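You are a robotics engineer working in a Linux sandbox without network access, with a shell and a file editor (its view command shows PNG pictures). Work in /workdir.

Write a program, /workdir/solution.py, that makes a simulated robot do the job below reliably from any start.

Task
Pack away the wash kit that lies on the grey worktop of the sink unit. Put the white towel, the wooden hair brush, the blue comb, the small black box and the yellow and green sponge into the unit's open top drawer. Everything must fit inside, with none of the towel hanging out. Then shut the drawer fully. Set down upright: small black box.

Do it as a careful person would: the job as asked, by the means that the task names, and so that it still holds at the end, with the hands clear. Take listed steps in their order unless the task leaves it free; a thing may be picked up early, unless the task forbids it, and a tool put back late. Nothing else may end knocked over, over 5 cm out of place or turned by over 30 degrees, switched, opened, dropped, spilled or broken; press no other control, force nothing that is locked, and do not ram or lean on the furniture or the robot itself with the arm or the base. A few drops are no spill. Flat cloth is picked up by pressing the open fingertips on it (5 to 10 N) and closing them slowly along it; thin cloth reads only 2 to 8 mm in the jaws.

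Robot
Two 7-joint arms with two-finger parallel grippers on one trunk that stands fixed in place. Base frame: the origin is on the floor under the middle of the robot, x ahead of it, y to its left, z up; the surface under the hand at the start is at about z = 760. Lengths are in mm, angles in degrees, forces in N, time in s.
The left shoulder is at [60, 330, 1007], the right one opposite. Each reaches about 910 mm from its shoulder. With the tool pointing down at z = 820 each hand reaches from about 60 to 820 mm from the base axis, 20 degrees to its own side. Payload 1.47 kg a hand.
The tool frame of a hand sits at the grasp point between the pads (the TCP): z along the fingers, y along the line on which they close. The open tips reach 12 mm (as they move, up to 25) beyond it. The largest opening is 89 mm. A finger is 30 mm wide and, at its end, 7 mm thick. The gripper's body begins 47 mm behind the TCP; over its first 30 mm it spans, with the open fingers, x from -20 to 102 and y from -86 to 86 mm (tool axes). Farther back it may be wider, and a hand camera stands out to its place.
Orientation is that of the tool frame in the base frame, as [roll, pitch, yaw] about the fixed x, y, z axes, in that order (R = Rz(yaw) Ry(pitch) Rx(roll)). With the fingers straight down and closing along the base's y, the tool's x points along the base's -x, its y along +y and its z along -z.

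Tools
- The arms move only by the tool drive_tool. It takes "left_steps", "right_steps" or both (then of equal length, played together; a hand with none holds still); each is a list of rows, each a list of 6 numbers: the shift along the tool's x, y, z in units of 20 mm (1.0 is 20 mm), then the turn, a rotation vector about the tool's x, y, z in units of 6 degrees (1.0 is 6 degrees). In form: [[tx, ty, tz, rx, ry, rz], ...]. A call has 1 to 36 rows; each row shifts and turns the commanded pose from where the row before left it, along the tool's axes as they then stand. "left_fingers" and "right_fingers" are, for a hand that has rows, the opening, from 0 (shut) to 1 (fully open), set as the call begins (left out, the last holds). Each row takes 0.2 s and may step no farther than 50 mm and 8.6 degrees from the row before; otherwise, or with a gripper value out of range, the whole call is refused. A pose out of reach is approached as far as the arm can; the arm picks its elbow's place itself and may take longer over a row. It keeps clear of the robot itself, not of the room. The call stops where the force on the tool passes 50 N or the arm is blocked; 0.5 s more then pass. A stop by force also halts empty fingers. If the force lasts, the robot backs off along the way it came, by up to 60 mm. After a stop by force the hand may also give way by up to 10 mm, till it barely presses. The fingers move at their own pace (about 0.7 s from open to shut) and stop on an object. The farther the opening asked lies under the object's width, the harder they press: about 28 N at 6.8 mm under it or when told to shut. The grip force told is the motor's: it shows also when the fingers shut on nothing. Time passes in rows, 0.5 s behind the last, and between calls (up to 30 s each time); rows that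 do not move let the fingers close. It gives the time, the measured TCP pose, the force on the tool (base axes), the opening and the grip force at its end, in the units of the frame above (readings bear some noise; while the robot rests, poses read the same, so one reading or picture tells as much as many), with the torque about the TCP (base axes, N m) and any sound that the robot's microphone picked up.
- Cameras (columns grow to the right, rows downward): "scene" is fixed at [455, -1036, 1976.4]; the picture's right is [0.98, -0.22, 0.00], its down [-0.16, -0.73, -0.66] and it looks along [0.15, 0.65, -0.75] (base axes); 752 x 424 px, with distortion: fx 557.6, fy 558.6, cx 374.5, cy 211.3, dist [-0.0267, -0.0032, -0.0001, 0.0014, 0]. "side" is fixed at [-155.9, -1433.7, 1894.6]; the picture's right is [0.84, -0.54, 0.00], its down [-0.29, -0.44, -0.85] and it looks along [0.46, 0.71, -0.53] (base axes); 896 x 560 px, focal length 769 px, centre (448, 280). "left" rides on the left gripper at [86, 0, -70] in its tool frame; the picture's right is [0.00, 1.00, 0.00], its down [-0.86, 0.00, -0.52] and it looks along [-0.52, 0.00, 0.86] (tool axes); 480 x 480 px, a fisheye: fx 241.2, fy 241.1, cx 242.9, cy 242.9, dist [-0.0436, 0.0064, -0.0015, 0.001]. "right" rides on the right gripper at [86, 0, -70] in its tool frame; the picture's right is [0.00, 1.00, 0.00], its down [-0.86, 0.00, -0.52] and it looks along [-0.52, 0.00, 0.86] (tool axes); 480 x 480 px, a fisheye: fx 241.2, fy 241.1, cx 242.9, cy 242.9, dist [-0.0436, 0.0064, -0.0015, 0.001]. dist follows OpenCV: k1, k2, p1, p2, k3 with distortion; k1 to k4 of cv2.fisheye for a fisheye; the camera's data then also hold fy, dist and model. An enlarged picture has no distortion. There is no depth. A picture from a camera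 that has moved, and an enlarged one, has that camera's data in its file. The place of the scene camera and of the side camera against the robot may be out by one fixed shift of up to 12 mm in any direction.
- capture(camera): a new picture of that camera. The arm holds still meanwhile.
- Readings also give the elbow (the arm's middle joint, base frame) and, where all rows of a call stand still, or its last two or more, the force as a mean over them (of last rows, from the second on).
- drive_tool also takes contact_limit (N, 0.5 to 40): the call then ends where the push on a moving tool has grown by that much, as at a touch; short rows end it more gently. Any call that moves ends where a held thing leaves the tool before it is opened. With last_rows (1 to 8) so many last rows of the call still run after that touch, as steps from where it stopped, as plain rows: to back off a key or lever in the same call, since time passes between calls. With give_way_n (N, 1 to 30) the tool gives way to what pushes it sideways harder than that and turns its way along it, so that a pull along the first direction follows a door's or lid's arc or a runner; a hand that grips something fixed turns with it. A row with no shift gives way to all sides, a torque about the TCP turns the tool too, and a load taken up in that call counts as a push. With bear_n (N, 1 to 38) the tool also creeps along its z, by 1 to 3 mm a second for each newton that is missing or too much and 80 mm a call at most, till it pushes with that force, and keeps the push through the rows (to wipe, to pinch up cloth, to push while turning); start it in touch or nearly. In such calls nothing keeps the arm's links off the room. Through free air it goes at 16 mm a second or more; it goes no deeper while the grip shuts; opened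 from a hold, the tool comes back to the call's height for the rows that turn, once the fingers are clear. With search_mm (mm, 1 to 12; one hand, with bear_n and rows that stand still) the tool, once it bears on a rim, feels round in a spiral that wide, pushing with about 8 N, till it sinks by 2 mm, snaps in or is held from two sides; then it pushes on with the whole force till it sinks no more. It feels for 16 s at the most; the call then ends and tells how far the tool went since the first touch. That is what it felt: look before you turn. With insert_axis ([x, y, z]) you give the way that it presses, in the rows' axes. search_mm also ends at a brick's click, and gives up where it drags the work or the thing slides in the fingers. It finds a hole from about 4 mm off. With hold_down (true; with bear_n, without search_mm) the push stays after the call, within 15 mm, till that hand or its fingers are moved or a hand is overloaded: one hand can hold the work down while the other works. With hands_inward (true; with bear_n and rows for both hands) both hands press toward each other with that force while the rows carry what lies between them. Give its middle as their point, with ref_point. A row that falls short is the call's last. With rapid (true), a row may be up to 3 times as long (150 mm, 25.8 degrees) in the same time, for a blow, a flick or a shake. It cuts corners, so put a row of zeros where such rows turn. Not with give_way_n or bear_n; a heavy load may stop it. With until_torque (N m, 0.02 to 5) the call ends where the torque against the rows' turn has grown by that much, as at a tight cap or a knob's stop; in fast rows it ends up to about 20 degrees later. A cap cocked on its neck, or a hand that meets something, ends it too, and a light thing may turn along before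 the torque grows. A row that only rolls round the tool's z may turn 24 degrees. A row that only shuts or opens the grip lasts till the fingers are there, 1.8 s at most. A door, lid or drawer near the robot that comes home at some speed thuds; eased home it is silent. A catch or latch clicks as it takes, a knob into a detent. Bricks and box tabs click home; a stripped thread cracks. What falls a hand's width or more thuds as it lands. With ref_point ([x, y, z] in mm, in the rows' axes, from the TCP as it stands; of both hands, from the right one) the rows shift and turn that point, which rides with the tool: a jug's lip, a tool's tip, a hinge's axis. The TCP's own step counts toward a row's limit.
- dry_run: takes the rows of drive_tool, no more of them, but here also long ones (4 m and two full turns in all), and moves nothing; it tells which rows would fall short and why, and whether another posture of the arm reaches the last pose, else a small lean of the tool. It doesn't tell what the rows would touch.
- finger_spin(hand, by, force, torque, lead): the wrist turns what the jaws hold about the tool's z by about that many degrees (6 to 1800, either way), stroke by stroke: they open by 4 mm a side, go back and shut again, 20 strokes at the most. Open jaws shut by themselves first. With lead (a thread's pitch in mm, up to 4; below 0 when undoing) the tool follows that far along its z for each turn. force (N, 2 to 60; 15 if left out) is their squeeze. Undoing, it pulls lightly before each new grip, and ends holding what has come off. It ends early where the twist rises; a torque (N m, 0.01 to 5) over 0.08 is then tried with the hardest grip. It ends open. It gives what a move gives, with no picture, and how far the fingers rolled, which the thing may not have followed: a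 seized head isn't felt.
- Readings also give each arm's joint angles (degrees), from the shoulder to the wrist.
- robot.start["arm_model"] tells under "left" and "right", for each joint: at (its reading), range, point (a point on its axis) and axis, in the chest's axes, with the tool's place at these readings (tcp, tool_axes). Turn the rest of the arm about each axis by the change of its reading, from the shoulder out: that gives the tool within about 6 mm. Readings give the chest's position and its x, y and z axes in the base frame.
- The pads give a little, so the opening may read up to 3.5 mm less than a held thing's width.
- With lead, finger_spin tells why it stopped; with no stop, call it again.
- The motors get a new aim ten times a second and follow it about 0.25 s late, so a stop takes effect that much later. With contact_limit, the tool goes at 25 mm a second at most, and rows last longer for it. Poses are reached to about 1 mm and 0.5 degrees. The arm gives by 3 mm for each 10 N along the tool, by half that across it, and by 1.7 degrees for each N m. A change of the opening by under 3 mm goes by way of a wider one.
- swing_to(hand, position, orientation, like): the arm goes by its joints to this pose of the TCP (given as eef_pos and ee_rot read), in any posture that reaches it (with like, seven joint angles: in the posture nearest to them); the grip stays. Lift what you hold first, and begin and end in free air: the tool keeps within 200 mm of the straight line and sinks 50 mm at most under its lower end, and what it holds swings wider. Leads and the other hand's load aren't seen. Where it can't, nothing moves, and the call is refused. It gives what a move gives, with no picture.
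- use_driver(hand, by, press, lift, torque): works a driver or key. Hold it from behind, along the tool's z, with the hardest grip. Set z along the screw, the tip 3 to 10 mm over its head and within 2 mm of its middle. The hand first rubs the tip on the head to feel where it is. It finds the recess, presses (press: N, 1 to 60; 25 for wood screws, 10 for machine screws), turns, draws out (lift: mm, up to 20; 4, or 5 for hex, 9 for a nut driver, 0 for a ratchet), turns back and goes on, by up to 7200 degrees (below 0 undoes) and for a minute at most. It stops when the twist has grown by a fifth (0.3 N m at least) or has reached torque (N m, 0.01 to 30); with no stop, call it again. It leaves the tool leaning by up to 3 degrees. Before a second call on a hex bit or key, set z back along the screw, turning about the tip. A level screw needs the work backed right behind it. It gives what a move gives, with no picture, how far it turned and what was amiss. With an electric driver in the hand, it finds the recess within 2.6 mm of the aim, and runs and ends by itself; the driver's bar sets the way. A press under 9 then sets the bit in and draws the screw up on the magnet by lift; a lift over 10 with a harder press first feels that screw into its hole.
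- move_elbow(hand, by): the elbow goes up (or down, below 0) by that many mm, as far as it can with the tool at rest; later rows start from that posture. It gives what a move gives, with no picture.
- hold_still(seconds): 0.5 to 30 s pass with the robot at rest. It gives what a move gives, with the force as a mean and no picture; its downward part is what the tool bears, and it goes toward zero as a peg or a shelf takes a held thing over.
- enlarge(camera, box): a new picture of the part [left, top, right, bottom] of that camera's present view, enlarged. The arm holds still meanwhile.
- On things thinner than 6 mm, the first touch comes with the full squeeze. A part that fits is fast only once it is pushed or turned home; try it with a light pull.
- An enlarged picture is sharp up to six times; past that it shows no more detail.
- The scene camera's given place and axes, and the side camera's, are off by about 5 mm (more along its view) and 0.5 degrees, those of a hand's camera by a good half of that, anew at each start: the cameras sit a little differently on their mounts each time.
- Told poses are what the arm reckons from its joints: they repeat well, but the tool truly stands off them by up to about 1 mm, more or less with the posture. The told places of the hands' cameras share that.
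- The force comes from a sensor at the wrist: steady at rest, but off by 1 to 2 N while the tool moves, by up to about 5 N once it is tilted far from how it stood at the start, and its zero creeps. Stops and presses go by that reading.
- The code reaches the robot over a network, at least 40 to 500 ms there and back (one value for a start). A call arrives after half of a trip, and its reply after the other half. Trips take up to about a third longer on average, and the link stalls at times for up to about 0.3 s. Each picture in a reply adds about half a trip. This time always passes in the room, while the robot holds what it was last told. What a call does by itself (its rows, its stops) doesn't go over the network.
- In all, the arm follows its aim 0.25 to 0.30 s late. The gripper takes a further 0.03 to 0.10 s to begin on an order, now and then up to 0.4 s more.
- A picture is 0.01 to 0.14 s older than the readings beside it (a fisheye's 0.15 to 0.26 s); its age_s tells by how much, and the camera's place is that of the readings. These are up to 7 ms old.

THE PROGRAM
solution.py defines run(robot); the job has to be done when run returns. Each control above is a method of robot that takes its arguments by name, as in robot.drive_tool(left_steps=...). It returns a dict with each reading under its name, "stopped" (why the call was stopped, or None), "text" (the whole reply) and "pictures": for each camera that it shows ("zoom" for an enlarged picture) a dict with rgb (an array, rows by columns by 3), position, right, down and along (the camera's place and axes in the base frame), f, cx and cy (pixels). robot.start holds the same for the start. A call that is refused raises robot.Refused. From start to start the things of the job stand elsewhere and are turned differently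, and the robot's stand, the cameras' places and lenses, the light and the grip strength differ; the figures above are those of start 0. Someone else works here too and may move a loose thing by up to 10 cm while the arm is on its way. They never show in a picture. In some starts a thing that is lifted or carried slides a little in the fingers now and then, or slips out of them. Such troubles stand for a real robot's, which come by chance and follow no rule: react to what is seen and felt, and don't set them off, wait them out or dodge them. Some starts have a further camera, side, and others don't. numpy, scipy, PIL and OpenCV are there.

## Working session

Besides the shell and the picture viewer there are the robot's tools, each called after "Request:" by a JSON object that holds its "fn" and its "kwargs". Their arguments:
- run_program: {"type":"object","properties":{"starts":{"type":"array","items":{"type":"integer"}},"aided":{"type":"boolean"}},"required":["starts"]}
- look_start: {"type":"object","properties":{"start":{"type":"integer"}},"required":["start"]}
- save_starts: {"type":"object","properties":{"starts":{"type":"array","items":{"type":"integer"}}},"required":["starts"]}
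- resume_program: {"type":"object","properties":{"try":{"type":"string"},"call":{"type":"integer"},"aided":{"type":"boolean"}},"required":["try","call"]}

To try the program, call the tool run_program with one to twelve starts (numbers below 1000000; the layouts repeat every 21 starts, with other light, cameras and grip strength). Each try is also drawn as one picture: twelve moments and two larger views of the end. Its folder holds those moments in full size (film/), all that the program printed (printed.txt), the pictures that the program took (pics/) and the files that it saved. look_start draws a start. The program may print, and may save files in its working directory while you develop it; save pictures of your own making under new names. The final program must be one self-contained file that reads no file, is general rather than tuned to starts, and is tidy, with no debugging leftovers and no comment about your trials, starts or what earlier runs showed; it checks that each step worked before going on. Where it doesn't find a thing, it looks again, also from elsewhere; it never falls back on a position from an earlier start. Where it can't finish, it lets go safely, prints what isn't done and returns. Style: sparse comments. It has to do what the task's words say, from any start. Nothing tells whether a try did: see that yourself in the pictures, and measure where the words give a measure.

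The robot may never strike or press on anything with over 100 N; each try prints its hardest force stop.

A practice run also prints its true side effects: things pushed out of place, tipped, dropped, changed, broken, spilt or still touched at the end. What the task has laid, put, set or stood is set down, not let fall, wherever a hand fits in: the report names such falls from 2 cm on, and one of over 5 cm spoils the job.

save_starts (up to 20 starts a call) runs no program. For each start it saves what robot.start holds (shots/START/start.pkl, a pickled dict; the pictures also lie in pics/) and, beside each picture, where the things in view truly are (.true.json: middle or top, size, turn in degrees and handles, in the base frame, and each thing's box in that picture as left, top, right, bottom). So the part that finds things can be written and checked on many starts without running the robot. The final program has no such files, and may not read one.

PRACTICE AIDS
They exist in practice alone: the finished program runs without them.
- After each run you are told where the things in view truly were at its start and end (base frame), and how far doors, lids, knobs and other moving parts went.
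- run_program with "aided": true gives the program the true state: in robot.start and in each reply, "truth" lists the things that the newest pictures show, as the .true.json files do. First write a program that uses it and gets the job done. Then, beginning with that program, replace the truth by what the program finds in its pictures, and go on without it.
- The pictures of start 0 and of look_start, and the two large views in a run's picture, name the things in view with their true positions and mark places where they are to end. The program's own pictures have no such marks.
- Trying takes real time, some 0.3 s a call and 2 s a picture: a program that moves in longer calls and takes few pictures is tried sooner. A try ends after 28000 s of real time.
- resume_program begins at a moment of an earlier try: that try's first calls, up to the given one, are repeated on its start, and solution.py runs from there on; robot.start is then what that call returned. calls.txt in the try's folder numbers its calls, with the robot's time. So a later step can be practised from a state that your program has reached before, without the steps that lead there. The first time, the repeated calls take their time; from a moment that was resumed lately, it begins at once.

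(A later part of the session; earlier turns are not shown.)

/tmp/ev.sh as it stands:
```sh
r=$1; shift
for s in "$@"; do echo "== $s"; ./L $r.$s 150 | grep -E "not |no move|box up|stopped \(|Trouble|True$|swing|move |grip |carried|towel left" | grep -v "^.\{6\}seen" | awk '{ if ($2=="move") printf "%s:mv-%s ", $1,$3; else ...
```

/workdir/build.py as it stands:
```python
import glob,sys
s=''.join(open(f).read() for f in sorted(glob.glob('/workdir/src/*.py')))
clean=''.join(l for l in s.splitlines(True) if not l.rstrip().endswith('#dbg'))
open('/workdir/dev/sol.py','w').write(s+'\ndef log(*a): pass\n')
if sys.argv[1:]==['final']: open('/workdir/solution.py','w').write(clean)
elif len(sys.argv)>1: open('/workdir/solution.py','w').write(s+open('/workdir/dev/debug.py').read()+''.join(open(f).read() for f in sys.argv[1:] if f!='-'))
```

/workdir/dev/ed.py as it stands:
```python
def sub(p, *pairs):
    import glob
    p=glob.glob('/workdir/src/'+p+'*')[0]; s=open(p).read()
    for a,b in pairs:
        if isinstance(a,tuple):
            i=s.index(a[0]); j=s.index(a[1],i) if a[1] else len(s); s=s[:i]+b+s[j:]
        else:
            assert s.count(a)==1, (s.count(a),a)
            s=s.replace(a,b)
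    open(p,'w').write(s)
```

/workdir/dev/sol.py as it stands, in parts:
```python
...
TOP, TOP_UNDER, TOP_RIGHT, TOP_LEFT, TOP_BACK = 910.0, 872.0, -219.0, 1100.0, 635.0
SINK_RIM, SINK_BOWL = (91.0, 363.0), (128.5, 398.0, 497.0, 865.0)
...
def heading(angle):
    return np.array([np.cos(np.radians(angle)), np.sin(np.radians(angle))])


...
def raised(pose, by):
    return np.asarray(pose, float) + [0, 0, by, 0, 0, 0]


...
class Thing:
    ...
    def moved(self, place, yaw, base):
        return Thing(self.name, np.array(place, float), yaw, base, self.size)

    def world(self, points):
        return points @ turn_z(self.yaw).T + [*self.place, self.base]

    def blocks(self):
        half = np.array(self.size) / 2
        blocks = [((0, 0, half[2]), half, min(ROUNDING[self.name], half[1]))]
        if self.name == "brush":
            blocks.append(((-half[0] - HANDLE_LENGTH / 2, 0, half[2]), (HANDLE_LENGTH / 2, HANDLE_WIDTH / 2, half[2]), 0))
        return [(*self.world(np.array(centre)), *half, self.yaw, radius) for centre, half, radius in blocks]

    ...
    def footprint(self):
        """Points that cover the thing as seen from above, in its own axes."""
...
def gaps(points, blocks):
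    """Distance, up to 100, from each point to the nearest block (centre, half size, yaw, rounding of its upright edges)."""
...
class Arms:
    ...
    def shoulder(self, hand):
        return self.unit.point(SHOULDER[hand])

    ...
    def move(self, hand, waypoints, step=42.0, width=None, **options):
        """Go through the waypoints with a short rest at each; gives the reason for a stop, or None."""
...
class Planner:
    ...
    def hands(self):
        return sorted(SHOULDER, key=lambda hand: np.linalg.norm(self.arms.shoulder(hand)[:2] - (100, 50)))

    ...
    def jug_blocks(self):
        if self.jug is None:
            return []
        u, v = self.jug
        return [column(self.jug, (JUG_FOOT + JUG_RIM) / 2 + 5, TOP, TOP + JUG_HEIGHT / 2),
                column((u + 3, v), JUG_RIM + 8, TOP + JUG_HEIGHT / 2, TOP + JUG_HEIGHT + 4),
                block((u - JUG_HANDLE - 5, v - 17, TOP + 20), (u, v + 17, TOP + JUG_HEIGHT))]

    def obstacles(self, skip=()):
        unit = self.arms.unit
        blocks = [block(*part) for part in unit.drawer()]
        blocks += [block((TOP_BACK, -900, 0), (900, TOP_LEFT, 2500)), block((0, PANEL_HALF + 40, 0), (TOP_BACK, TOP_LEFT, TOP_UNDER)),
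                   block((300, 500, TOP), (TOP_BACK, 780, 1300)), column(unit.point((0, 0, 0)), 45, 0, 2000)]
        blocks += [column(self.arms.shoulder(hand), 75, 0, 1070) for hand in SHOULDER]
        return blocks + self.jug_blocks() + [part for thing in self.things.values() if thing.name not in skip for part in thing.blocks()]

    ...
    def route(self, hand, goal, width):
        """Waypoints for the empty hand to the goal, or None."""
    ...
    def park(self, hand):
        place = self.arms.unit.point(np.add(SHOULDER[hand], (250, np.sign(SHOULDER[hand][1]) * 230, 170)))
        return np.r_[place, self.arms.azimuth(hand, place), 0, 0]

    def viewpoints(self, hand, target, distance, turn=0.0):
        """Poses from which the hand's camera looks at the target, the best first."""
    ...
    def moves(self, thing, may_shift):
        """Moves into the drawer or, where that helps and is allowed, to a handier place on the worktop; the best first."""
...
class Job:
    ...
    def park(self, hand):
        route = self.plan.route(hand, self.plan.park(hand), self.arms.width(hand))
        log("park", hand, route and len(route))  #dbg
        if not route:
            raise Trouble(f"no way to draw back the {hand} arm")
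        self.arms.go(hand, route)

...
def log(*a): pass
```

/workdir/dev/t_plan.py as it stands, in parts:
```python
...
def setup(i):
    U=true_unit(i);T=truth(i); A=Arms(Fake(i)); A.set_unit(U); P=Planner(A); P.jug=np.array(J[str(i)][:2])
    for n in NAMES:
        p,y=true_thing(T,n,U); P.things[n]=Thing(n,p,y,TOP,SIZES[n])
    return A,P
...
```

Request:
{"fn": "run_program", "kwargs": {"starts": [190,191,193,194,195,196,197,198,199,200,202,208]}}

```text
start 190: the program ran to its end; ended at 366 s after 210 calls; force stops 0; side effects: none; picture: runs/036_start190/film.png
truly, at the start (base frame, mm): white neck towel middle [898.0, 196.0, 913.0], its own corners [[708.0, 151.0, 920.0], [826.0, 22.0, 913.0], [1072.0, 246.0, 920.0], [954.0, 374.0, 913.0]], 100% lying open; top wash unit drawer inside top [581.0, 43.0, 760.0], turned -45.0 degrees; wooden hair brush middle [807.0, 407.0, 928.0], turned 64.0 degrees; comb middle [555.0, 353.0, 912.0], turned -111.0 degrees; sponge middle [601.0, 177.0, 926.0]; small black box middle [715.0, 483.0, 930.0], turned 0.0 degrees; top wash unit drawer middle [535.0, -2.0, 780.0], slid to 350.0 (shut 0.0, open 475.0); tap spout middle [495.0, 849.0, 1182.0], turned to 0.0 degrees (shut 0.0, open 60.0); measuring jug middle [798.0, 628.0, 982.0], turned -135.0 degrees
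truly, at the end (base frame, mm): white neck towel middle [874.0, 340.0, 778.0], its own corners [[759.0, 291.0, 762.0], [874.0, 240.0, 762.0], [913.0, 386.0, 762.0], [827.0, 303.0, 762.0]], 33% lying open; wooden hair brush middle [754.0, 141.0, 778.0], turned -44.0 degrees; comb middle [812.0, 200.0, 761.0], turned 135.0 degrees; sponge middle [707.0, 304.0, 776.0]; small black box middle [671.0, 230.0, 779.0], turned -45.0 degrees; top wash unit drawer middle [782.0, 245.0, 780.0], slid to 0.0 (shut 0.0, open 475.0); second wash unit drawer middle [782.0, 245.0, 636.0], slid to 0.0 (shut 0.0, open 475.0)
truly, parts that move: top wash unit drawer slides from 0 (shut) to 475 (open) mm: 350 at the start, -0 to 350 on the way, 0 at the end; tap spout turns from 0 (shut) to 60 (open) degrees: 0 at the start, 0 to 0 on the way, 0 at the end; second wash unit drawer slides from 0 (shut) to 475 (open) mm: 0 at the start, 0 to 0 on the way, 0 at the end; third wash unit drawer slides from 0 (shut) to 475 (open) mm: 0 at the start, 0 to 0 on the way, 0 at the end; tap lever turns from 0 (shut) to 40 (open) degrees: -0 at the start, -0 to -0 on the way, -0 at the end; right wash unit sink cupboard door turns from 0 (shut) to 94 (open) degrees: 0 at the start, 0 to 0 on the way, 0 at the end
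The wash kit is packed and the drawer is shut.

start 191: the program ran to its end; ended at 461 s after 220 calls; force stops 0; side effects: none; picture: runs/036_start191/film.png
truly, at the start (base frame, mm): white neck towel middle [898.0, 196.0, 913.0], its own corners [[708.0, 151.0, 920.0], [826.0, 22.0, 913.0], [1072.0, 246.0, 920.0], [954.0, 374.0, 913.0]], 100% lying open; top wash unit drawer inside top [581.0, 43.0, 760.0], turned -45.0 degrees; wooden hair brush middle [784.0, 312.0, 928.0], turned -126.0 degrees; comb middle [588.0, 200.0, 912.0], turned 97.0 degrees; sponge middle [703.0, 416.0, 926.0]; small black box middle [539.0, 441.0, 930.0], turned 162.0 degrees; top wash unit drawer middle [535.0, -2.0, 780.0], slid to 350.0 (shut 0.0, open 475.0)
truly, at the end (base frame, mm): white neck towel middle [889.0, 324.0, 778.0], its own corners [[771.0, 360.0, 779.0], [880.0, 281.0, 767.0], [942.0, 336.0, 762.0], [833.0, 314.0, 762.0]], 31% lying open; wooden hair brush middle [750.0, 147.0, 778.0], turned 132.0 degrees; comb middle [811.0, 200.0, 761.0], turned 135.0 degrees; sponge middle [705.0, 305.0, 776.0]; small black box middle [648.0, 252.0, 779.0], turned 135.0 degrees; top wash unit drawer middle [782.0, 245.0, 780.0], slid to 0.0 (shut 0.0, open 475.0); second wash unit drawer middle [782.0, 245.0, 636.0], slid to 0.0 (shut 0.0, open 475.0)
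truly, parts that move: top wash unit drawer slides from 0 (shut) to 475 (open) mm: 350 at the start, -0 to 350 on the way, 0 at the end; second wash unit drawer slides from 0 (shut) to 475 (open) mm: 0 at the start, 0 to 0 on the way, 0 at the end; third wash unit drawer slides from 0 (shut) to 475 (open) mm: 0 at the start, 0 to 0 on the way, 0 at the end; tap lever turns from 0 (shut) to 40 (open) degrees: -0 at the start, -0 to -0 on the way, -0 at the end; tap spout turns from 0 (shut) to 60 (open) degrees: 0 at the start, 0 to 0 on the way, 0 at the end; right wash unit sink cupboard door turns from 0 (shut) to 94 (open) degrees: 0 at the start, 0 to 0 on the way, 0 at the end
The wash kit is packed and the drawer is shut.

start 193: the program ran to its end; ended at 375 s after 219 calls; force stops 0; side effects: none; picture: runs/036_start193/film.png
truly, at the start (base frame, mm): white neck towel middle [898.0, 196.0, 913.0], its own corners [[708.0, 151.0, 920.0], [826.0, 22.0, 913.0], [1072.0, 246.0, 920.0], [954.0, 374.0, 913.0]], 100% lying open; top wash unit drawer inside top [581.0, 43.0, 760.0], turned -45.0 degrees; wooden hair brush middle [807.0, 402.0, 928.0], turned -72.0 degrees; comb middle [615.0, 144.0, 912.0], turned -35.0 degrees; sponge middle [569.0, 366.0, 926.0]; small black box middle [644.0, 496.0, 930.0], turned -162.0 degrees; top wash unit drawer middle [535.0, -2.0, 780.0], slid to 350.0 (shut 0.0, open 475.0)
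truly, at the end (base frame, mm): white neck towel middle [884.0, 323.0, 780.0], its own corners [[764.0, 309.0, 762.0], [853.0, 238.0, 762.0], [942.0, 334.0, 762.0], [861.0, 317.0, 762.0]], 30% lying open; wooden hair brush middle [759.0, 146.0, 778.0], turned -45.0 degrees; comb middle [812.0, 202.0, 761.0], turned -45.0 degrees; sponge middle [709.0, 307.0, 776.0]; small black box middle [651.0, 256.0, 779.0], turned -135.0 degrees; top wash unit drawer middle [783.0, 245.0, 780.0], slid to 0.0 (shut 0.0, open 475.0); second wash unit drawer middle [783.0, 245.0, 636.0], slid to 0.0 (shut 0.0, open 475.0)
truly, parts that move: top wash unit drawer slides from 0 (shut) to 475 (open) mm: 350 at the start, -0 to 350 on the way, 0 at the end; second wash unit drawer slides from 0 (shut) to 475 (open) mm: 0 at the start, 0 to 0 on the way, 0 at the end; third wash unit drawer slides from 0 (shut) to 475 (open) mm: 0 at the start, 0 to 0 on the way, 0 at the end; tap lever turns from 0 (shut) to 40 (open) degrees: -0 at the start, -0 to -0 on the way, -0 at the end; tap spout turns from 0 (shut) to 60 (open) degrees: 0 at the start, 0 to 0 on the way, 0 at the end
The wash kit is packed and the drawer is shut.

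start 194: the program ran to its end; ended at 359 s after 194 calls; force stops 0; side effects: none; picture: runs/036_start194/film.png
truly, at the start (base frame, mm): white neck towel middle [898.0, 196.0, 913.0], its own corners [[708.0, 151.0, 920.0], [826.0, 22.0, 913.0], [1072.0, 246.0, 920.0], [954.0, 374.0, 913.0]], 100% lying open; top wash unit drawer inside top [581.0, 43.0, 760.0], turned -45.0 degrees; wooden hair brush middle [727.0, 25.0, 928.0], turned 139.0 degrees; comb middle [733.0, 324.0, 912.0], turned 173.0 degrees; sponge middle [475.0, 380.0, 927.0]; small black box middle [638.0, 219.0, 930.0], turned -112.0 degrees; top wash unit drawer middle [535.0, -2.0, 780.0], slid to 350.0 (shut 0.0, open 475.0)
truly, at the end (base frame, mm): white neck towel middle [880.0, 324.0, 778.0], its own corners [[750.0, 315.0, 769.0], [900.0, 236.0, 762.0], [932.0, 354.0, 762.0], [817.0, 313.0, 762.0]], 35% lying open; wooden hair brush middle [745.0, 142.0, 778.0], turned 103.0 degrees; comb middle [826.0, 213.0, 761.0], turned 135.0 degrees; sponge middle [705.0, 306.0, 776.0]; small black box middle [649.0, 253.0, 779.0], turned -135.0 degrees; top wash unit drawer middle [783.0, 245.0, 780.0], slid to 0.0 (shut 0.0, open 475.0); second wash unit drawer middle [783.0, 245.0, 636.0], slid to 0.0 (shut 0.0, open 475.0)
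truly, parts that move: top wash unit drawer slides from 0 (shut) to 475 (open) mm: 350 at the start, -0 to 350 on the way, 0 at the end; second wash unit drawer slides from 0 (shut) to 475 (open) mm: 0 at the start, 0 to 0 on the way, 0 at the end; third wash unit drawer slides from 0 (shut) to 475 (open) mm: 0 at the start, 0 to 0 on the way, 0 at the end; tap lever turns from 0 (shut) to 40 (open) degrees: -0 at the start, -0 to -0 on the way, -0 at the end; tap spout turns from 0 (shut) to 60 (open) degrees: 0 at the start, 0 to 0 on the way, 0 at the end; right wash unit sink cupboard door turns from 0 (shut) to 94 (open) degrees: 0 at the start, 0 to 0 on the way, 0 at the end
The wash kit is packed and the drawer is shut.

start 195: the program ran to its end; ended at 330 s after 190 calls; force stops 0; side effects: none; picture: runs/036_start195/film.png
truly, at the start (base frame, mm): white neck towel middle [898.0, 196.0, 913.0], its own corners [[708.0, 151.0, 920.0], [826.0, 22.0, 913.0], [1072.0, 246.0, 920.0], [954.0, 374.0, 913.0]], 100% lying open; top wash unit drawer inside top [581.0, 43.0, 760.0], turned -45.0 degrees; wooden hair brush middle [708.0, 77.0, 928.0], turned -34.0 degrees; comb middle [594.0, 314.0, 912.0], turned -179.0 degrees; sponge middle [498.0, 406.0, 926.0]; small black box middle [807.0, 446.0, 930.0], turned 67.0 degrees; top wash unit drawer middle [535.0, -2.0, 780.0], slid to 350.0 (shut 0.0, open 475.0)
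truly, at the end (base frame, mm): white neck towel middle [889.0, 338.0, 778.0], its own corners [[770.0, 333.0, 762.0], [850.0, 237.0, 762.0], [971.0, 351.0, 765.0], [820.0, 342.0, 762.0]], 33% lying open; wooden hair brush middle [750.0, 139.0, 778.0], turned -13.0 degrees; comb middle [818.0, 208.0, 761.0], turned 135.0 degrees; sponge middle [706.0, 307.0, 776.0]; small black box middle [649.0, 254.0, 779.0], turned -44.0 degrees; top wash unit drawer middle [782.0, 245.0, 780.0], slid to 0.0 (shut 0.0, open 475.0); second wash unit drawer middle [782.0, 245.0, 636.0], slid to 0.0 (shut 0.0, open 475.0)
truly, parts that move: top wash unit drawer slides from 0 (shut) to 475 (open) mm: 350 at the start, -0 to 350 on the way, 0 at the end; second wash unit drawer slides from 0 (shut) to 475 (open) mm: 0 at the start, 0 to 0 on the way, 0 at the end; third wash unit drawer slides from 0 (shut) to 475 (open) mm: 0 at the start, 0 to 0 on the way, 0 at the end; right wash unit sink cupboard door turns from 0 (shut) to 94 (open) degrees: 0 at the start, 0 to 0 on the way, 0 at the end
The wash kit is packed and the drawer is shut.

start 196: the program ran to its end; ended at 372 s after 193 calls; force stops 0; side effects: none; picture: runs/036_start196/film.png
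truly, at the start (base frame, mm): white neck towel middle [898.0, 196.0, 913.0], its own corners [[708.0, 151.0, 920.0], [826.0, 22.0, 913.0], [1072.0, 246.0, 920.0], [954.0, 374.0, 913.0]], 100% lying open; top wash unit drawer inside top [581.0, 43.0, 760.0], turned -45.0 degrees; wooden hair brush middle [743.0, 312.0, 928.0], turned 29.0 degrees; comb middle [543.0, 231.0, 912.0], turned 19.0 degrees; sponge middle [444.0, 307.0, 926.0]; small black box middle [622.0, 419.0, 930.0], turned 123.0 degrees; top wash unit drawer middle [535.0, -2.0, 780.0], slid to 350.0 (shut 0.0, open 475.0)
truly, at the end (base frame, mm): white neck towel middle [892.0, 316.0, 778.0], its own corners [[772.0, 351.0, 774.0], [870.0, 252.0, 770.0], [946.0, 309.0, 762.0], [845.0, 314.0, 762.0]], 30% lying open; wooden hair brush middle [749.0, 136.0, 778.0], turned -13.0 degrees; comb middle [809.0, 200.0, 761.0], turned -45.0 degrees; sponge middle [706.0, 304.0, 776.0]; small black box middle [648.0, 251.0, 779.0], turned 45.0 degrees; top wash unit drawer middle [782.0, 245.0, 780.0], slid to 0.0 (shut 0.0, open 475.0); second wash unit drawer middle [782.0, 245.0, 636.0], slid to 0.0 (shut 0.0, open 475.0)
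truly, parts that move: top wash unit drawer slides from 0 (shut) to 475 (open) mm: 350 at the start, -0 to 350 on the way, 0 at the end; second wash unit drawer slides from 0 (shut) to 475 (open) mm: 0 at the start, 0 to 0 on the way, 0 at the end; third wash unit drawer slides from 0 (shut) to 475 (open) mm: 0 at the start, 0 to 0 on the way, 0 at the end; tap lever turns from 0 (shut) to 40 (open) degrees: -0 at the start, -0 to -0 on the way, -0 at the end; right wash unit sink cupboard door turns from 0 (shut) to 94 (open) degrees: 0 at the start, 0 to 0 on the way, 0 at the end
The wash kit is packed and the drawer is shut.

start 197: the program ran to its end; ended at 373 s after 203 calls; force stops 0; side effects: none; picture: runs/036_start197/film.png
truly, at the start (base frame, mm): white neck towel middle [898.0, 196.0, 913.0], its own corners [[708.0, 151.0, 920.0], [826.0, 22.0, 913.0], [1072.0, 246.0, 920.0], [954.0, 374.0, 913.0]], 100% lying open; top wash unit drawer inside top [581.0, 43.0, 760.0], turned -45.0 degrees; wooden hair brush middle [711.0, 291.0, 928.0], turned -165.0 degrees; comb middle [581.0, 381.0, 912.0], turned 179.0 degrees; sponge middle [598.0, 175.0, 926.0]; small black box middle [791.0, 428.0, 930.0], turned 13.0 degrees; top wash unit drawer middle [535.0, -2.0, 780.0], slid to 350.0 (shut 0.0, open 475.0)
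truly, at the end (base frame, mm): white neck towel middle [898.0, 334.0, 776.0], its own corners [[765.0, 337.0, 768.0], [905.0, 286.0, 770.0], [953.0, 367.0, 763.0], [827.0, 318.0, 762.0]], 40% lying open; wooden hair brush middle [753.0, 147.0, 778.0], turned 133.0 degrees; comb middle [809.0, 202.0, 761.0], turned 135.0 degrees; sponge middle [706.0, 307.0, 776.0]; small black box middle [671.0, 232.0, 779.0], turned -45.0 degrees; top wash unit drawer middle [782.0, 245.0, 780.0], slid to 0.0 (shut 0.0, open 475.0); second wash unit drawer middle [782.0, 245.0, 636.0], slid to 0.0 (shut 0.0, open 475.0)
truly, parts that move: top wash unit drawer slides from 0 (shut) to 475 (open) mm: 350 at the start, -0 to 350 on the way, 0 at the end; second wash unit drawer slides from 0 (shut) to 475 (open) mm: 0 at the start, 0 to 0 on the way, 0 at the end; third wash unit drawer slides from 0 (shut) to 475 (open) mm: 0 at the start, 0 to 0 on the way, 0 at the end; tap lever turns from 0 (shut) to 40 (open) degrees: -0 at the start, -0 to -0 on the way, -0 at the end; tap spout turns from 0 (shut) to 60 (open) degrees: 0 at the start, 0 to 0 on the way, 0 at the end; right wash unit sink cupboard door turns from 0 (shut) to 94 (open) degrees: 0 at the start, 0 to 0 on the way, 0 at the end
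The wash kit is packed and the drawer is shut.

start 198: the program ran to its end; ended at 307 s after 175 calls; force stops 0; side effects: none; picture: runs/036_start198/film.png
truly, at the start (base frame, mm): white neck towel middle [898.0, 196.0, 913.0], its own corners [[708.0, 151.0, 920.0], [826.0, 22.0, 913.0], [1072.0, 246.0, 920.0], [954.0, 374.0, 913.0]], 100% lying open; top wash unit drawer inside top [581.0, 43.0, 760.0], turned -45.0 degrees; wooden hair brush middle [671.0, 204.0, 928.0], turned -135.0 degrees; comb middle [577.0, 248.0, 912.0], turned 72.0 degrees; sponge middle [424.0, 318.0, 926.0]; small black box middle [498.0, 410.0, 930.0], turned 83.0 degrees; top wash unit drawer middle [535.0, -2.0, 780.0], slid to 350.0 (shut 0.0, open 475.0)
truly, at the end (base frame, mm): white neck towel middle [894.0, 328.0, 776.0], its own corners [[759.0, 342.0, 768.0], [888.0, 251.0, 765.0], [964.0, 365.0, 763.0], [826.0, 313.0, 765.0]], 40% lying open; wooden hair brush middle [753.0, 150.0, 778.0], turned 136.0 degrees; comb middle [811.0, 201.0, 761.0], turned -45.0 degrees; sponge middle [705.0, 305.0, 776.0]; small black box middle [649.0, 252.0, 779.0], turned 45.0 degrees; top wash unit drawer middle [782.0, 245.0, 780.0], slid to -0.0 (shut 0.0, open 475.0); second wash unit drawer middle [782.0, 245.0, 636.0], slid to 0.0 (shut 0.0, open 475.0)
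truly, parts that move: top wash unit drawer slides from 0 (shut) to 475 (open) mm: 350 at the start, -0 to 350 on the way, -0 at the end; second wash unit drawer slides from 0 (shut) to 475 (open) mm: 0 at the start, 0 to 0 on the way, 0 at the end; third wash unit drawer slides from 0 (shut) to 475 (open) mm: 0 at the start, 0 to 0 on the way, 0 at the end; right wash unit sink cupboard door turns from 0 (shut) to 94 (open) degrees: 0 at the start, 0 to 0 on the way, 0 at the end
The wash kit is packed and the drawer is shut.

start 199: the program ran to its end; ended at 342 s after 172 calls; force stops 0; side effects: none; picture: runs/036_start199/film.png
truly, at the start (base frame, mm): white neck towel middle [898.0, 196.0, 913.0], its own corners [[708.0, 151.0, 920.0], [826.0, 22.0, 913.0], [1072.0, 246.0, 920.0], [954.0, 374.0, 913.0]], 100% lying open; top wash unit drawer inside top [581.0, 43.0, 760.0], turned -45.0 degrees; wooden hair brush middle [634.0, 192.0, 928.0], turned 71.0 degrees; comb middle [520.0, 307.0, 912.0], turned 134.0 degrees; sponge middle [691.0, 394.0, 926.0]; small black box middle [576.0, 514.0, 930.0], turned 34.0 degrees; top wash unit drawer middle [535.0, -2.0, 780.0], slid to 350.0 (shut 0.0, open 475.0)
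truly, at the end (base frame, mm): white neck towel middle [881.0, 302.0, 779.0], its own corners [[757.0, 329.0, 771.0], [826.0, 238.0, 763.0], [934.0, 300.0, 762.0], [828.0, 325.0, 762.0]], 35% lying open; wooden hair brush middle [760.0, 150.0, 778.0], turned -45.0 degrees; comb middle [805.0, 197.0, 761.0], turned 135.0 degrees; sponge middle [708.0, 311.0, 776.0]; small black box middle [650.0, 257.0, 779.0], turned -45.0 degrees; top wash unit drawer middle [782.0, 245.0, 780.0], slid to 0.0 (shut 0.0, open 475.0); second wash unit drawer middle [782.0, 245.0, 636.0], slid to 0.0 (shut 0.0, open 475.0)
truly, parts that move: top wash unit drawer slides from 0 (shut) to 475 (open) mm: 350 at the start, -0 to 350 on the way, 0 at the end; second wash unit drawer slides from 0 (shut) to 475 (open) mm: 0 at the start, 0 to 0 on the way, 0 at the end; third wash unit drawer slides from 0 (shut) to 475 (open) mm: 0 at the start, 0 to 0 on the way, 0 at the end; tap lever turns from 0 (shut) to 40 (open) degrees: -0 at the start, -0 to -0 on the way, -0 at the end; tap spout turns from 0 (shut) to 60 (open) degrees: 0 at the start, 0 to 0 on the way, 0 at the end; right wash unit sink cupboard door turns from 0 (shut) to 94 (open) degrees: 0 at the start, 0 to 0 on the way, 0 at the end
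The wash kit is packed and the drawer is shut.

start 200: the program ran to its end; ended at 367 s after 197 calls; force stops 0; side effects: none; picture: runs/036_start200/film.png
truly, at the start (base frame, mm): white neck towel middle [898.0, 196.0, 913.0], its own corners [[708.0, 151.0, 920.0], [826.0, 22.0, 913.0], [1072.0, 246.0, 920.0], [954.0, 374.0, 913.0]], 100% lying open; top wash unit drawer inside top [581.0, 43.0, 760.0], turned -45.0 degrees; wooden hair brush middle [670.0, 203.0, 928.0], turned -115.0 degrees; comb middle [592.0, 284.0, 912.0], turned -150.0 degrees; sponge middle [460.0, 310.0, 926.0]; small black box middle [633.0, 456.0, 930.0], turned 89.0 degrees; top wash unit drawer middle [535.0, -2.0, 780.0], slid to 350.0 (shut 0.0, open 475.0)
truly, at the end (base frame, mm): white neck towel middle [898.0, 317.0, 778.0], its own corners [[777.0, 350.0, 775.0], [881.0, 239.0, 765.0], [951.0, 321.0, 762.0], [845.0, 323.0, 762.0]], 34% lying open; wooden hair brush middle [754.0, 149.0, 778.0], turned 137.0 degrees; comb middle [810.0, 199.0, 761.0], turned 135.0 degrees; sponge middle [706.0, 303.0, 776.0]; small black box middle [648.0, 251.0, 779.0], turned 135.0 degrees; top wash unit drawer middle [782.0, 245.0, 780.0], slid to 0.0 (shut 0.0, open 475.0); second wash unit drawer middle [782.0, 245.0, 636.0], slid to 0.0 (shut 0.0, open 475.0)
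truly, parts that move: top wash unit drawer slides from 0 (shut) to 475 (open) mm: 350 at the start, -0 to 350 on the way, 0 at the end; second wash unit drawer slides from 0 (shut) to 475 (open) mm: 0 at the start, 0 to 0 on the way, 0 at the end; third wash unit drawer slides from 0 (shut) to 475 (open) mm: 0 at the start, 0 to 0 on the way, 0 at the end; tap lever turns from 0 (shut) to 40 (open) degrees: -0 at the start, -0 to -0 on the way, -0 at the end; tap spout turns from 0 (shut) to 60 (open) degrees: 0 at the start, 0 to 0 on the way, 0 at the end; right wash unit sink cupboard door turns from 0 (shut) to 94 (open) degrees: 0 at the start, 0 to 0 on the way, 0 at the end
The wash kit is packed and the drawer is shut.

start 202: the program ran to its end; ended at 434 s after 229 calls; force stops 0; side effects: none; picture: runs/036_start202/film.png
truly, at the start (base frame, mm): white neck towel middle [924.0, -497.0, 913.0], its own corners [[757.0, -394.0, 920.0], [749.0, -569.0, 913.0], [1081.0, -585.0, 920.0], [1089.0, -411.0, 913.0]], 100% lying open; top wash unit drawer inside top [591.0, -380.0, 760.0], turned -90.0 degrees; wooden hair brush middle [688.0, -347.0, 928.0], turned 88.0 degrees; comb middle [819.0, -198.0, 912.0], turned -9.0 degrees; sponge middle [730.0, -71.0, 926.0]; small black box middle [872.0, -366.0, 930.0], turned -140.0 degrees; top wash unit drawer middle [526.0, -380.0, 780.0], slid to 350.0 (shut 0.0, open 475.0)
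truly, at the end (base frame, mm): white neck towel middle [966.0, -378.0, 780.0], its own corners [[884.0, -343.0, 764.0], [901.0, -436.0, 763.0], [966.0, -440.0, 765.0], [927.0, -311.0, 784.0]], 31% lying open; wooden hair brush middle [796.0, -428.0, 778.0], turned 88.0 degrees; comb middle [863.0, -431.0, 761.0], turned 91.0 degrees; sponge middle [862.0, -286.0, 776.0]; small black box middle [785.0, -278.0, 779.0], turned 90.0 degrees; top wash unit drawer middle [876.0, -380.0, 780.0], slid to 0.0 (shut 0.0, open 475.0); second wash unit drawer middle [876.0, -380.0, 636.0], slid to 0.0 (shut 0.0, open 475.0)
truly, parts that move: top wash unit drawer slides from 0 (shut) to 475 (open) mm: 350 at the start, -0 to 350 on the way, 0 at the end; second wash unit drawer slides from 0 (shut) to 475 (open) mm: 0 at the start, 0 to 0 on the way, 0 at the end; third wash unit drawer slides from 0 (shut) to 475 (open) mm: 0 at the start, 0 to 0 on the way, 0 at the end
The wash kit is packed and the drawer is shut.

start 208: the program ran to its end; ended at 428 s after 217 calls; force stops 0; side effects: none; picture: runs/036_start208/film.png
truly, at the start (base frame, mm): white neck towel middle [924.0, -497.0, 913.0], its own corners [[757.0, -394.0, 920.0], [749.0, -569.0, 913.0], [1081.0, -585.0, 920.0], [1089.0, -411.0, 913.0]], 100% lying open; top wash unit drawer inside top [591.0, -380.0, 760.0], turned -90.0 degrees; wooden hair brush middle [774.0, -330.0, 928.0], turned 180.0 degrees; comb middle [713.0, -240.0, 912.0], turned 180.0 degrees; sponge middle [702.0, -113.0, 926.0]; small black box middle [827.0, -94.0, 930.0], turned -10.0 degrees; top wash unit drawer middle [526.0, -380.0, 780.0], slid to 350.0 (shut 0.0, open 475.0)
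truly, at the end (base frame, mm): white neck towel middle [956.0, -375.0, 780.0], its own corners [[885.0, -387.0, 765.0], [902.0, -411.0, 765.0], [991.0, -408.0, 762.0], [927.0, -295.0, 762.0]], 24% lying open; wooden hair brush middle [785.0, -431.0, 778.0], turned 91.0 degrees; comb middle [862.0, -433.0, 761.0], turned 90.0 degrees; sponge middle [871.0, -287.0, 776.0]; small black box middle [796.0, -282.0, 779.0], turned -90.0 degrees; top wash unit drawer middle [876.0, -380.0, 780.0], slid to 0.0 (shut 0.0, open 475.0); second wash unit drawer middle [876.0, -380.0, 636.0], slid to 0.0 (shut 0.0, open 475.0)
truly, parts that move: top wash unit drawer slides from 0 (shut) to 475 (open) mm: 350 at the start, -0 to 350 on the way, 0 at the end; second wash unit drawer slides from 0 (shut) to 475 (open) mm: 0 at the start, 0 to 0 on the way, 0 at the end; third wash unit drawer slides from 0 (shut) to 475 (open) mm: 0 at the start, 0 to 0 on the way, 0 at the end
The wash kit is packed and the drawer is shut.
```

```bash
cd /workdir/dev; bash /tmp/ev.sh 36 190 191 193 194 195 196 197 198 199 200 202 208; cat t_plan.py | head -60
```

```text
== 190
[ 80.0 towel left 0.0] 112.3:mv-brush g50 c50 137.3:mv-brush g50 c49 170.7:mv-comb g40 c40 199.7:mv-comb g40 c40 232.1:mv-box g34 c34 265.6:mv-sponge g41 c40 
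== 191
[ 87.2 towel left 0.0] 129.2:mv-brush g50 c50 163.3:mv-brush g50 c50 199.1:mv-comb g40 c40 229.7:mv-comb g40 c40 273.2:mv-box [281.2 not confirmed] 300.0:mv-box g34 c34 343.9:mv-sponge g41 c41 
== 193
[ 74.8 towel left 0.0] swing 116.8:mv-brush [123.7 not confirmed] 141.9:mv-brush g50 c50 166.2:mv-brush g49 c49 197.5:mv-comb g40 c40 225.4:mv-comb g40 c40 260.3:mv-box g30 c30 297.7:mv-sponge g40 c40 
== 194
[ 77.6 towel left 0.0] 130.6:mv-brush g50 c50 164.8:mv-comb g40 c40 193.9:mv-comb g40 c40 227.8:mv-box g30 c30 262.5:mv-sponge g42 c42 
== 195
[ 76.3 towel left 0.0] 108.5:mv-brush g50 c50 139.9:mv-comb g40 c40 162.7:mv-comb g40 c40 197.2:mv-box g34 c34 221.9:mv-box g34 c34 256.0:mv-sponge g42 c42 
== 196
[ 85.2 towel left 0.0] 123.8:mv-brush g50 c50 160.9:mv-comb g40 c0.0 185.7:mv-comb g40 c40 223.8:mv-box g30 c0.0 [255.6 box up (0.0 0.0 1.0)] 263.9:mv-box g30 c30 294.7:mv-sponge g41 c40 
== 197
[ 78.2 towel left 0.0] 113.7:mv-brush g50 c50 144.2:mv-comb g40 c40 173.7:mv-comb g40 c40 212.8:mv-box g42 c42 237.3:mv-box g34 c34 273.1:mv-sponge g42 c41 
== 198
[ 72.1 towel left 0.0] 105.2:mv-brush g49 c49 137.8:mv-comb g40 c40 164.4:mv-comb g40 c40 198.3:mv-box g30 c30 229.7:mv-sponge g40 c40 
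== 199
[ 81.5 towel left 0.0] 118.1:mv-brush g49 c49 155.4:mv-comb g40 c40 185.8:mv-comb g40 c40 223.0:mv-box g34 c34 261.1:mv-sponge g41 c41 
== 200
[ 82.0 towel left 0.0] 116.2:mv-brush g50 c50 150.2:mv-comb [160.3 not confirmed] 171.8:mv-comb g40 c40 195.5:mv-comb g40 c40 233.5:mv-box g34 c34 269.6:mv-sponge g41 c40 
== 202
[ 83.4 towel left 0.0] 116.3:mv-brush g50 c50 149.6:mv-comb 161.8:mv-comb 177.4:mv-comb 197.9:mv-comb g40 c40 232.2:mv-comb g40 c40 262.7:mv-comb g40 c40 300.0:mv-box g34 c34 326.4:mv-box g34 c34 368.9:mv-sponge g41 c40 
== 208
[ 87.5 towel left 0.0] 120.5:mv-brush g49 c49 156.6:mv-comb [167.5 not confirmed] 176.4:mv-comb g40 c40 207.4:mv-comb g40 c40 248.5:mv-box g34 c34 280.3:mv-box g34 c34 320.6:mv-sponge g40 c40 
from sol import *
import pickle,json,sys,time
from camlib import truth
from t_things import true_unit,true_thing,NAMES
J=json.load(open('jugs.json'))
class Fake:
    Refused=Exception
    def __init__(s,i): s.start=pickle.load(open(f'../shots/{i}/start.pkl','rb'))
    def dry_run(s,**k): return {'text':'ok'}
def setup(i):
    U=true_unit(i);T=truth(i); A=Arms(Fake(i)); A.set_unit(U); P=Planner(A); P.jug=np.array(J[str(i)][:2])
    for n in NAMES:
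        p,y=true_thing(T,n,U); P.things[n]=Thing(n,p,y,TOP,SIZES[n])
    return A,P
def f(p): return '('+' '.join('%.0f'%x for x in p)+')'
def pack(A,P,out):
    ok=True
    for n in NAMES:
        fetched=False
        for k in range(4):
            t=time.time(); m=next(P.moves(P.things[n],k<2),None)
            if not m: out.append(f'   {n} NO MOVE {f(P.things[n].place)} {P.things[n].yaw:.0f} {time.time()-t:.1f}s'); ok=False; break
            r=P.route(m.hand,m.hover,m.opening)
            out.append(f'   {n} {m.hand} {f(m.grasp[:5])} o{m.opening:.0f} s{A.stretch(m.hand,m.grasp)[0]:.0f} j{P.gap(m.hand,m.grasp,m.opening,P.jug_blocks())[0]:.0f} h{m.path[0][2]-m.grasp[2]:.0f} n{len(m.path)} d{m.depth:.0f} -> {f(m.path[-1][:5])} s{A.stretch(m.hand,m.path[-1])[0]:.0f} {"" if m.goal.in_drawer else "FETCH"} route {len(r) if r else "NONE"} {time.time()-t:.1f}s')
            P.things[n]=m.goal; A.aim[m.hand]=m.path[-2]+[0,0,60,0,0,0]; fetched=True
            if m.goal.in_drawer: break
    return ok
if __name__=='__main__':
  for i in map(int,sys.argv[1:]):
    A,P=setup(i); out=[]
    print(i,[ (h,len(P.route(h,P.park(h),OPEN) or [])) for h in P.hands],[f(next(P.viewpoints(P.hands[0],t,d,o),[])) for t,d,o in (((-130,0,780),390,0),((220,200,910),380,20),((280,-60,910),380,-20))])
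    A.aim[P.hands[0]]=next(P.viewpoints(P.hands[0],(-130,0,780),390))
    pack(A,P,out); print('\n'.join(out))
```

```bash
cd /workdir/dev; ./L 36.202 170 | awk '$1>143 && $1<262'; echo; ./L 36.197 170 | awk '$1>205 && $1<240'
```

```text
145.9 seen#13 comb(191 180 171) e1.7 | box(245 14 130) e1.4
149.6 move comb (192 180 938 -8.8 25 0.0) 66 12 (29 -110 938 -0.0 25 0.0) 4
159.1 lower -6.0 (1.7 0.6 1.5) 66 
161.8 seen#14 comb(191 180 -8.6) e1.7 | box(245 13 129) e1.5
161.8 move comb (192 180 938 -8.6 25 0.0) 66 12 (29 -110 938 0.0 25 0.0) 4
174.7 lower -3.6 (0.3 1.0 1.2) 66 
177.4 seen#15 comb(191 180 -8.8) e1.7 | box(245 14 129) e1.3
177.4 move comb (192 180 938 -8.8 25 0.0) 66 12 (75 19 938 -90 25 0.0) 4
189.8 lower -3.5 (0.3 0.7 2.2) 67 
193.7 seen#16 comb(191 180 171) e1.7 | box(245 14 129) e1.3
197.9 move comb (189 180 939 -8.7 30 0.0) 66 12 (75 22 939 -90 30 0.0) 4
207.5 lower -3.3 (0.2 0.7 0.3) 66 stopped in row 9 (right hand): the force on the tool changed by as muc
210.6 grip comb (0.7 -0.1 -2.1 -0.1 -0.1 -0.1) 40 21 (0.4 0.7 -0.5)
215.5 carried (75 22 950 -90 30 -0.1) 40 20 (-0.4 0.5 -0.5) None
218.2 lower -1.8 (-0.3 0.2 -0.1) 40 stopped in row 10 (right hand): the force on the tool changed by as mu
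221.6 seen#17 brush(-177 -5.7 89) e3.3 | comb(74 21 91) e3.5 | box(243 14 130) e1.4
225.5 elbow (26 42 -33 55 -8.7 87 90) (16 40 -14 54 -21 89 96)
228.0 seen#18 brush(-178 -5.6 90) e3.1 | comb(74 21 -90) e1.6 | box(244 13 130) e1.6
232.2 move comb (74 21 934 -90 0.0 0.0) 66 12 (28 20 934 -0.0 0.0 0.0) 4
242.0 lower -3.1 (0.0 0.1 0.0) 66 stopped in row 9 (right hand): the force on the tool changed by as muc
245.3 grip comb (0.0 -0.1 -1.5 0.2 0.2 0.1) 40 21 (0.2 -0.2 -0.3)
250.3 carried (28 20 946 -0.0 0.1 0.0) 40 21 (0.1 -0.2 -0.8) None
253.0 lower -1.1 (0.1 -0.1 0.0) 40 stopped in row 9 (right hand): the force on the tool changed by as muc
256.4 seen#20 comb(30 21 -0.6) e1.8
259.5 seen#21 brush(-175 -3.0 89) e3.6 | comb(29 21 -0.0) e1.6

206.1 seen#19 box(384 125 56) e3.2
206.1 seen#20 box(384 124 59) e1.8
211.5 elbow (33 24 -41 100 -18 23 46) (22 21 -28 99 -29 25 54)
212.8 move box (375 126 944 -11 45 0.0) 75 12 (67 -26 944 -30 45 0.0) 4
221.9 grip box (-0.4 1.0 -0.8 -0.5 -0.1 0.4) 42 28 (-0.4 1.1 0.8)
227.0 carried (66 -25 956 -30 45 0.0) 42 28 (-0.4 0.6 0.7) None
229.4 lower -0.7 (-0.6 0.5 1.7) 42 stopped in row 9 (left hand): the force on the tool changed by as much
232.7 seen#22 box(77 -29 41) e0.9
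232.7 seen#23 box(76 -29 41) e0.4
237.3 seen#24 box(76 -28 41) e1.5 | sponge(68 81 12) e3.8
237.3 seen#25 box(76 -29 41) e0.6
237.3 move box (75 -28 942 -49 5.0 0.0) 60 12 (-190 71 792 -90 5.0 0.0) 5
```

```bash
cd /workdir/dev; cat > /tmp/low.py <<'E'
import glob,re,collections,numpy as np
S=collections.defaultdict(list)
for f in sorted(glob.glob('/workdir/runs/03[4-9]_*/log.txt')+glob.glob('/workdir/runs/02[46]_*/log.txt')):
    kind=None
    for l in open(f):
        w=l.split()
        if len(w)<2: continue
        if w[1]=='pinch': kind='towel'
        elif w[1]=='heap': kind='tuck'
        elif w[1]=='move': kind='take '+w[2]; name=w[2]
        elif w[1]=='carried': kind='put '+name
        elif w[1]=='lower': S[kind].append((float(w[2]),'stopped' in l,f.split('/')[-2]))
for k,v in S.items():
    h=np.array([x[0] for x in v]); print(k,len(v),np.percentile(h,[0,5,50,95,100]).round(1),'nostop',[(x[0],x[2][1:3]+'.'+x[2][9:]) for x in v if not x[1]][:12] if k!='tuck' else '')
E
python3 /tmp/low.py; ls ../runs/036_start202; grep -n "" ../runs/036_start202/calls.txt | sed -n 62,74p | cut -c1-260
```

```text
towel 48 [-2.7 -1.1 -0.4  0.6  1.5] nostop []
tuck 61 [-2.7  0.   0.   0.   0. ] nostop 
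put brush 54 [-2.3 -1.7  0.2  7.3 15. ] nostop []
take comb 60 [-6.  -3.3 -1.5  2.3  3. ] nostop [(-6.0, '36.202'), (-3.6, '36.202'), (-3.5, '36.202')]
put comb 98 [-1.8 -0.9  0.1  2.6 19. ] nostop []
put box 64 [-2.4 -2.  -0.6  3.7 35. ] nostop []
put sponge 50 [1.3 1.8 2.9 5.3 5.9] nostop []
calls.txt
film
film.png
log.txt
pics
pics.pkl
printed.txt
solution.py
62:62 124.1 s capture
63:63 126.2 s drive_tool
64:64 127.5 s drive_tool
65:65 131.5 s drive_tool
66:66 133.7 s drive_tool
67:67 135.8 s drive_tool
68:68 137.0 s drive_tool
69:69 139.2 s drive_tool
70:70 139.5 s capture
71:71 141.9 s dry_run
72:72 142.1 s dry_run
73:73 145.9 s drive_tool
74:74 146.1 s capture
```

```bash
cd /workdir/dev; cat > /tmp/e3.py <<'E'
from ed import sub
sub('70',('raised(move.grasp, -3), 6, 3)','raised(move.grasp, -3), 11, 3)'))
E
PYTHONPATH=.:/tmp:$PYTHONPATH python3 /tmp/e3.py; cd ..; python3 build.py; cd dev
cat > /tmp/mv.py <<'E'
import glob,re,numpy as np
for f in sorted(glob.glob('/workdir/runs/03[4-9]_*/log.txt')+glob.glob('/workdir/runs/02[46]_*/log.txt')):
    last={};carried=set()
    for l in open(f):
        w=l.split()
        if len(w)<2: continue
        if w[1]=='move': name=w[2]
        if w[1]=='carried': last.pop(name,None); carried.add(name)
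        if w[1].startswith('seen#') and float(w[0])>45:
            for n,u,v,y,e in re.findall(r'(\w+)\((-?[\d.]+) (-?[\d.]+) (-?[\d.]+)\)[^|]*?e([\d.]+)',l):
                p=np.array([float(u),float(v),float(y)])
                if float(e)>3.4: continue
                if n in last and np.linalg.norm((p-last[n])[:2])>25: print(f.split('/')[-2],w[0],n,last[n],'->',p,'d %.0f'%np.linalg.norm((p-last[n])[:2]),'turn %.0f'%((p[2]-last[n][2]+45)%90-45), n in carried)
                last[n]=p
E
python3 /tmp/mv.py
```

```text
026_start122 118.9 brush [268.  54. 366.] -> [207.   16.    8.3] d 72 turn 2 False
026_start125 203.7 comb [ 65. 140. 180.] -> [85.  84.   0.8] d 59 turn 1 False
034_start168 248.0 box [294. 322. 142.] -> [384. 304. 136.] d 92 turn -6 False
034_start169 223.1 comb [161. 240. 204.] -> [ 99. 252.  31.] d 63 turn 7 False
034_start171 182.9 comb [260.  186.    2.2] -> [297.  110.    2.6] d 85 turn 0 False
034_start173 135.4 brush [ 51. -73.  98.] -> [144. -57. 106.] d 94 turn 8 False
034_start176 164.6 comb [202. 239. -46.] -> [144. 234. -49.] d 58 turn -3 False
035_start181 234.3 box [245.  12. 131.] -> [243. -61. 128.] d 73 turn -3 False
035_start186 124.2 brush [104.  50. 213.] -> [ 51.    7.8 213. ] d 68 turn 0 False
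035_start187 238.7 box [199. 285.  80.] -> [255. 323.  74.] d 68 turn -6 False
036_start191 284.9 box [214. 312.  28.] -> [167. 266.  26.] d 66 turn -2 False
036_start193 134.5 brush [367.  56. 240.] -> [396. 107. 245.] d 59 turn 5 False
036_start200 163.1 comb [142. 162. 165.] -> [ 80. 132. 167.] d 69 turn 2 False
036_start208 170.8 comb [ 85.  140.   -0.2] -> [142.  163.    1.2] d 61 turn 1 False
```

```bash
cd /workdir/dev; cat > t_moved.py <<'E'
from t_plan import *
import copy
rng=np.random.default_rng(int(sys.argv[1]))
def chain(A,P,n):
    for k in range(5):
        m=None
        for c in itertools.islice(P.moves(P.things[n],k<3),8):
            if P.route(c.hand,c.hover,c.opening): m=c; break
        if not m: return k
        P.things[n]=m.goal; A.aim[m.hand]=m.path[-2]+[0,0,60,0,0,0]
        if m.goal.in_drawer: return None
    return 5
for i in map(int,sys.argv[2:]):
    A,P=setup(i); tot=bad=0
    A.aim[P.hands[0]]=next(P.viewpoints(P.hands[0],(-130,0,780),390)); A.aim[P.hands[1]]=P.park(P.hands[1])
    for n in ('brush','comb','box','sponge'):
        keep=dict(P.things); aim=dict(A.aim); ph=rng.uniform(0,360)
        for a in range(0,360,60):
            t=keep[n]; new=t.moved(t.place+rng.uniform(60,100)*heading(a+ph),t.yaw+rng.uniform(-10,10),TOP)
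            pts=new.world(new.footprint())+[0,0,2]
            if gaps(pts,P.obstacles((n,))).min()<6 or pts[:,0].min()<-10 or pts[:,1].min()<TOP_RIGHT or pts[:,1].max()>SINK_RIM[1]+10: continue
            P.things[n]=new; r=chain(A,P,n); tot+=1
            if r is not None:
                bad+=1; d=min(np.linalg.norm(A.shoulder(h)[:2]-new.place) for h in P.hands)
                print(i,n,'NO MOVE at step',r,f(new.place),'%.0f'%new.yaw,'dist %.0f'%d,'gap %.0f'%gaps(pts,[b for k,x in keep.items() if k!=n for b in x.blocks()]).min(),'jug %.0f'%gaps(pts,P.jug_blocks()).min(),flush=True)
            P.things=dict(keep); A.aim=dict(aim)
        if chain(A,P,n) is not None: print(i,n,'NOMINAL FAIL')
    print(i,'done',bad,'of',tot,flush=True)
E
(OMP_NUM_THREADS=1 python3 t_moved.py 1 0 2 4 6 8 10 12 14 16 18 20 > /tmp/m1.txt 2>&1 &) ; OMP_NUM_THREADS=1 timeout 570 python3 t_moved.py 2 1 3 5 7 9 11 13 15 17 19 > /tmp/m2.txt 2>&1; cat /tmp/m1.txt /tmp/m2.txt
```

```text
0 box NO MOVE at step 0 (341 277) -36 dist 886 gap 17 jug 71
0 box NO MOVE at step 0 (383 346) -36 dist 947 gap 98 jug 65
0 sponge NO MOVE at step 0 (396 250) 160 dist 933 gap 100 jug 18
0 sponge NO MOVE at step 0 (386 164) 159 dist 908 gap 100 jug 66
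0 done 4 of 17
2 done 0 of 17
4 box NO MOVE at step 0 (410 265) -125 dist 682 gap 100 jug 17
4 done 1 of 21
6 done 0 of 16
8 comb NO MOVE at step 0 (253 283) 138 dist 536 gap 100 jug 18
8 done 1 of 16
10 done 0 of 15
12 box NO MOVE at step 0 (391 36) 253 dist 907 gap 100 jug 100
12 done 1 of 15
14 done 0 of 14
16 done 0 of 16
18 done 0 of 18
20 done 0 of 15
1 box NO MOVE at step 0 (421 274) 45 dist 688 gap 100 jug 18
1 done 1 of 20
3 done 0 of 16
5 done 0 of 16
7 done 0 of 15
9 done 0 of 13
11 box NO MOVE at step 0 (355 233) 133 dist 650 gap 100 jug 13
11 box NO MOVE at step 0 (348 299) 127 dist 611 gap 100 jug 18
11 done 2 of 15
13 done 0 of 17
15 sponge NO MOVE at step 0 (263 276) 35 dist 549 gap 100 jug 18
15 done 1 of 15
17 done 0 of 20
19 done 0 of 13
```

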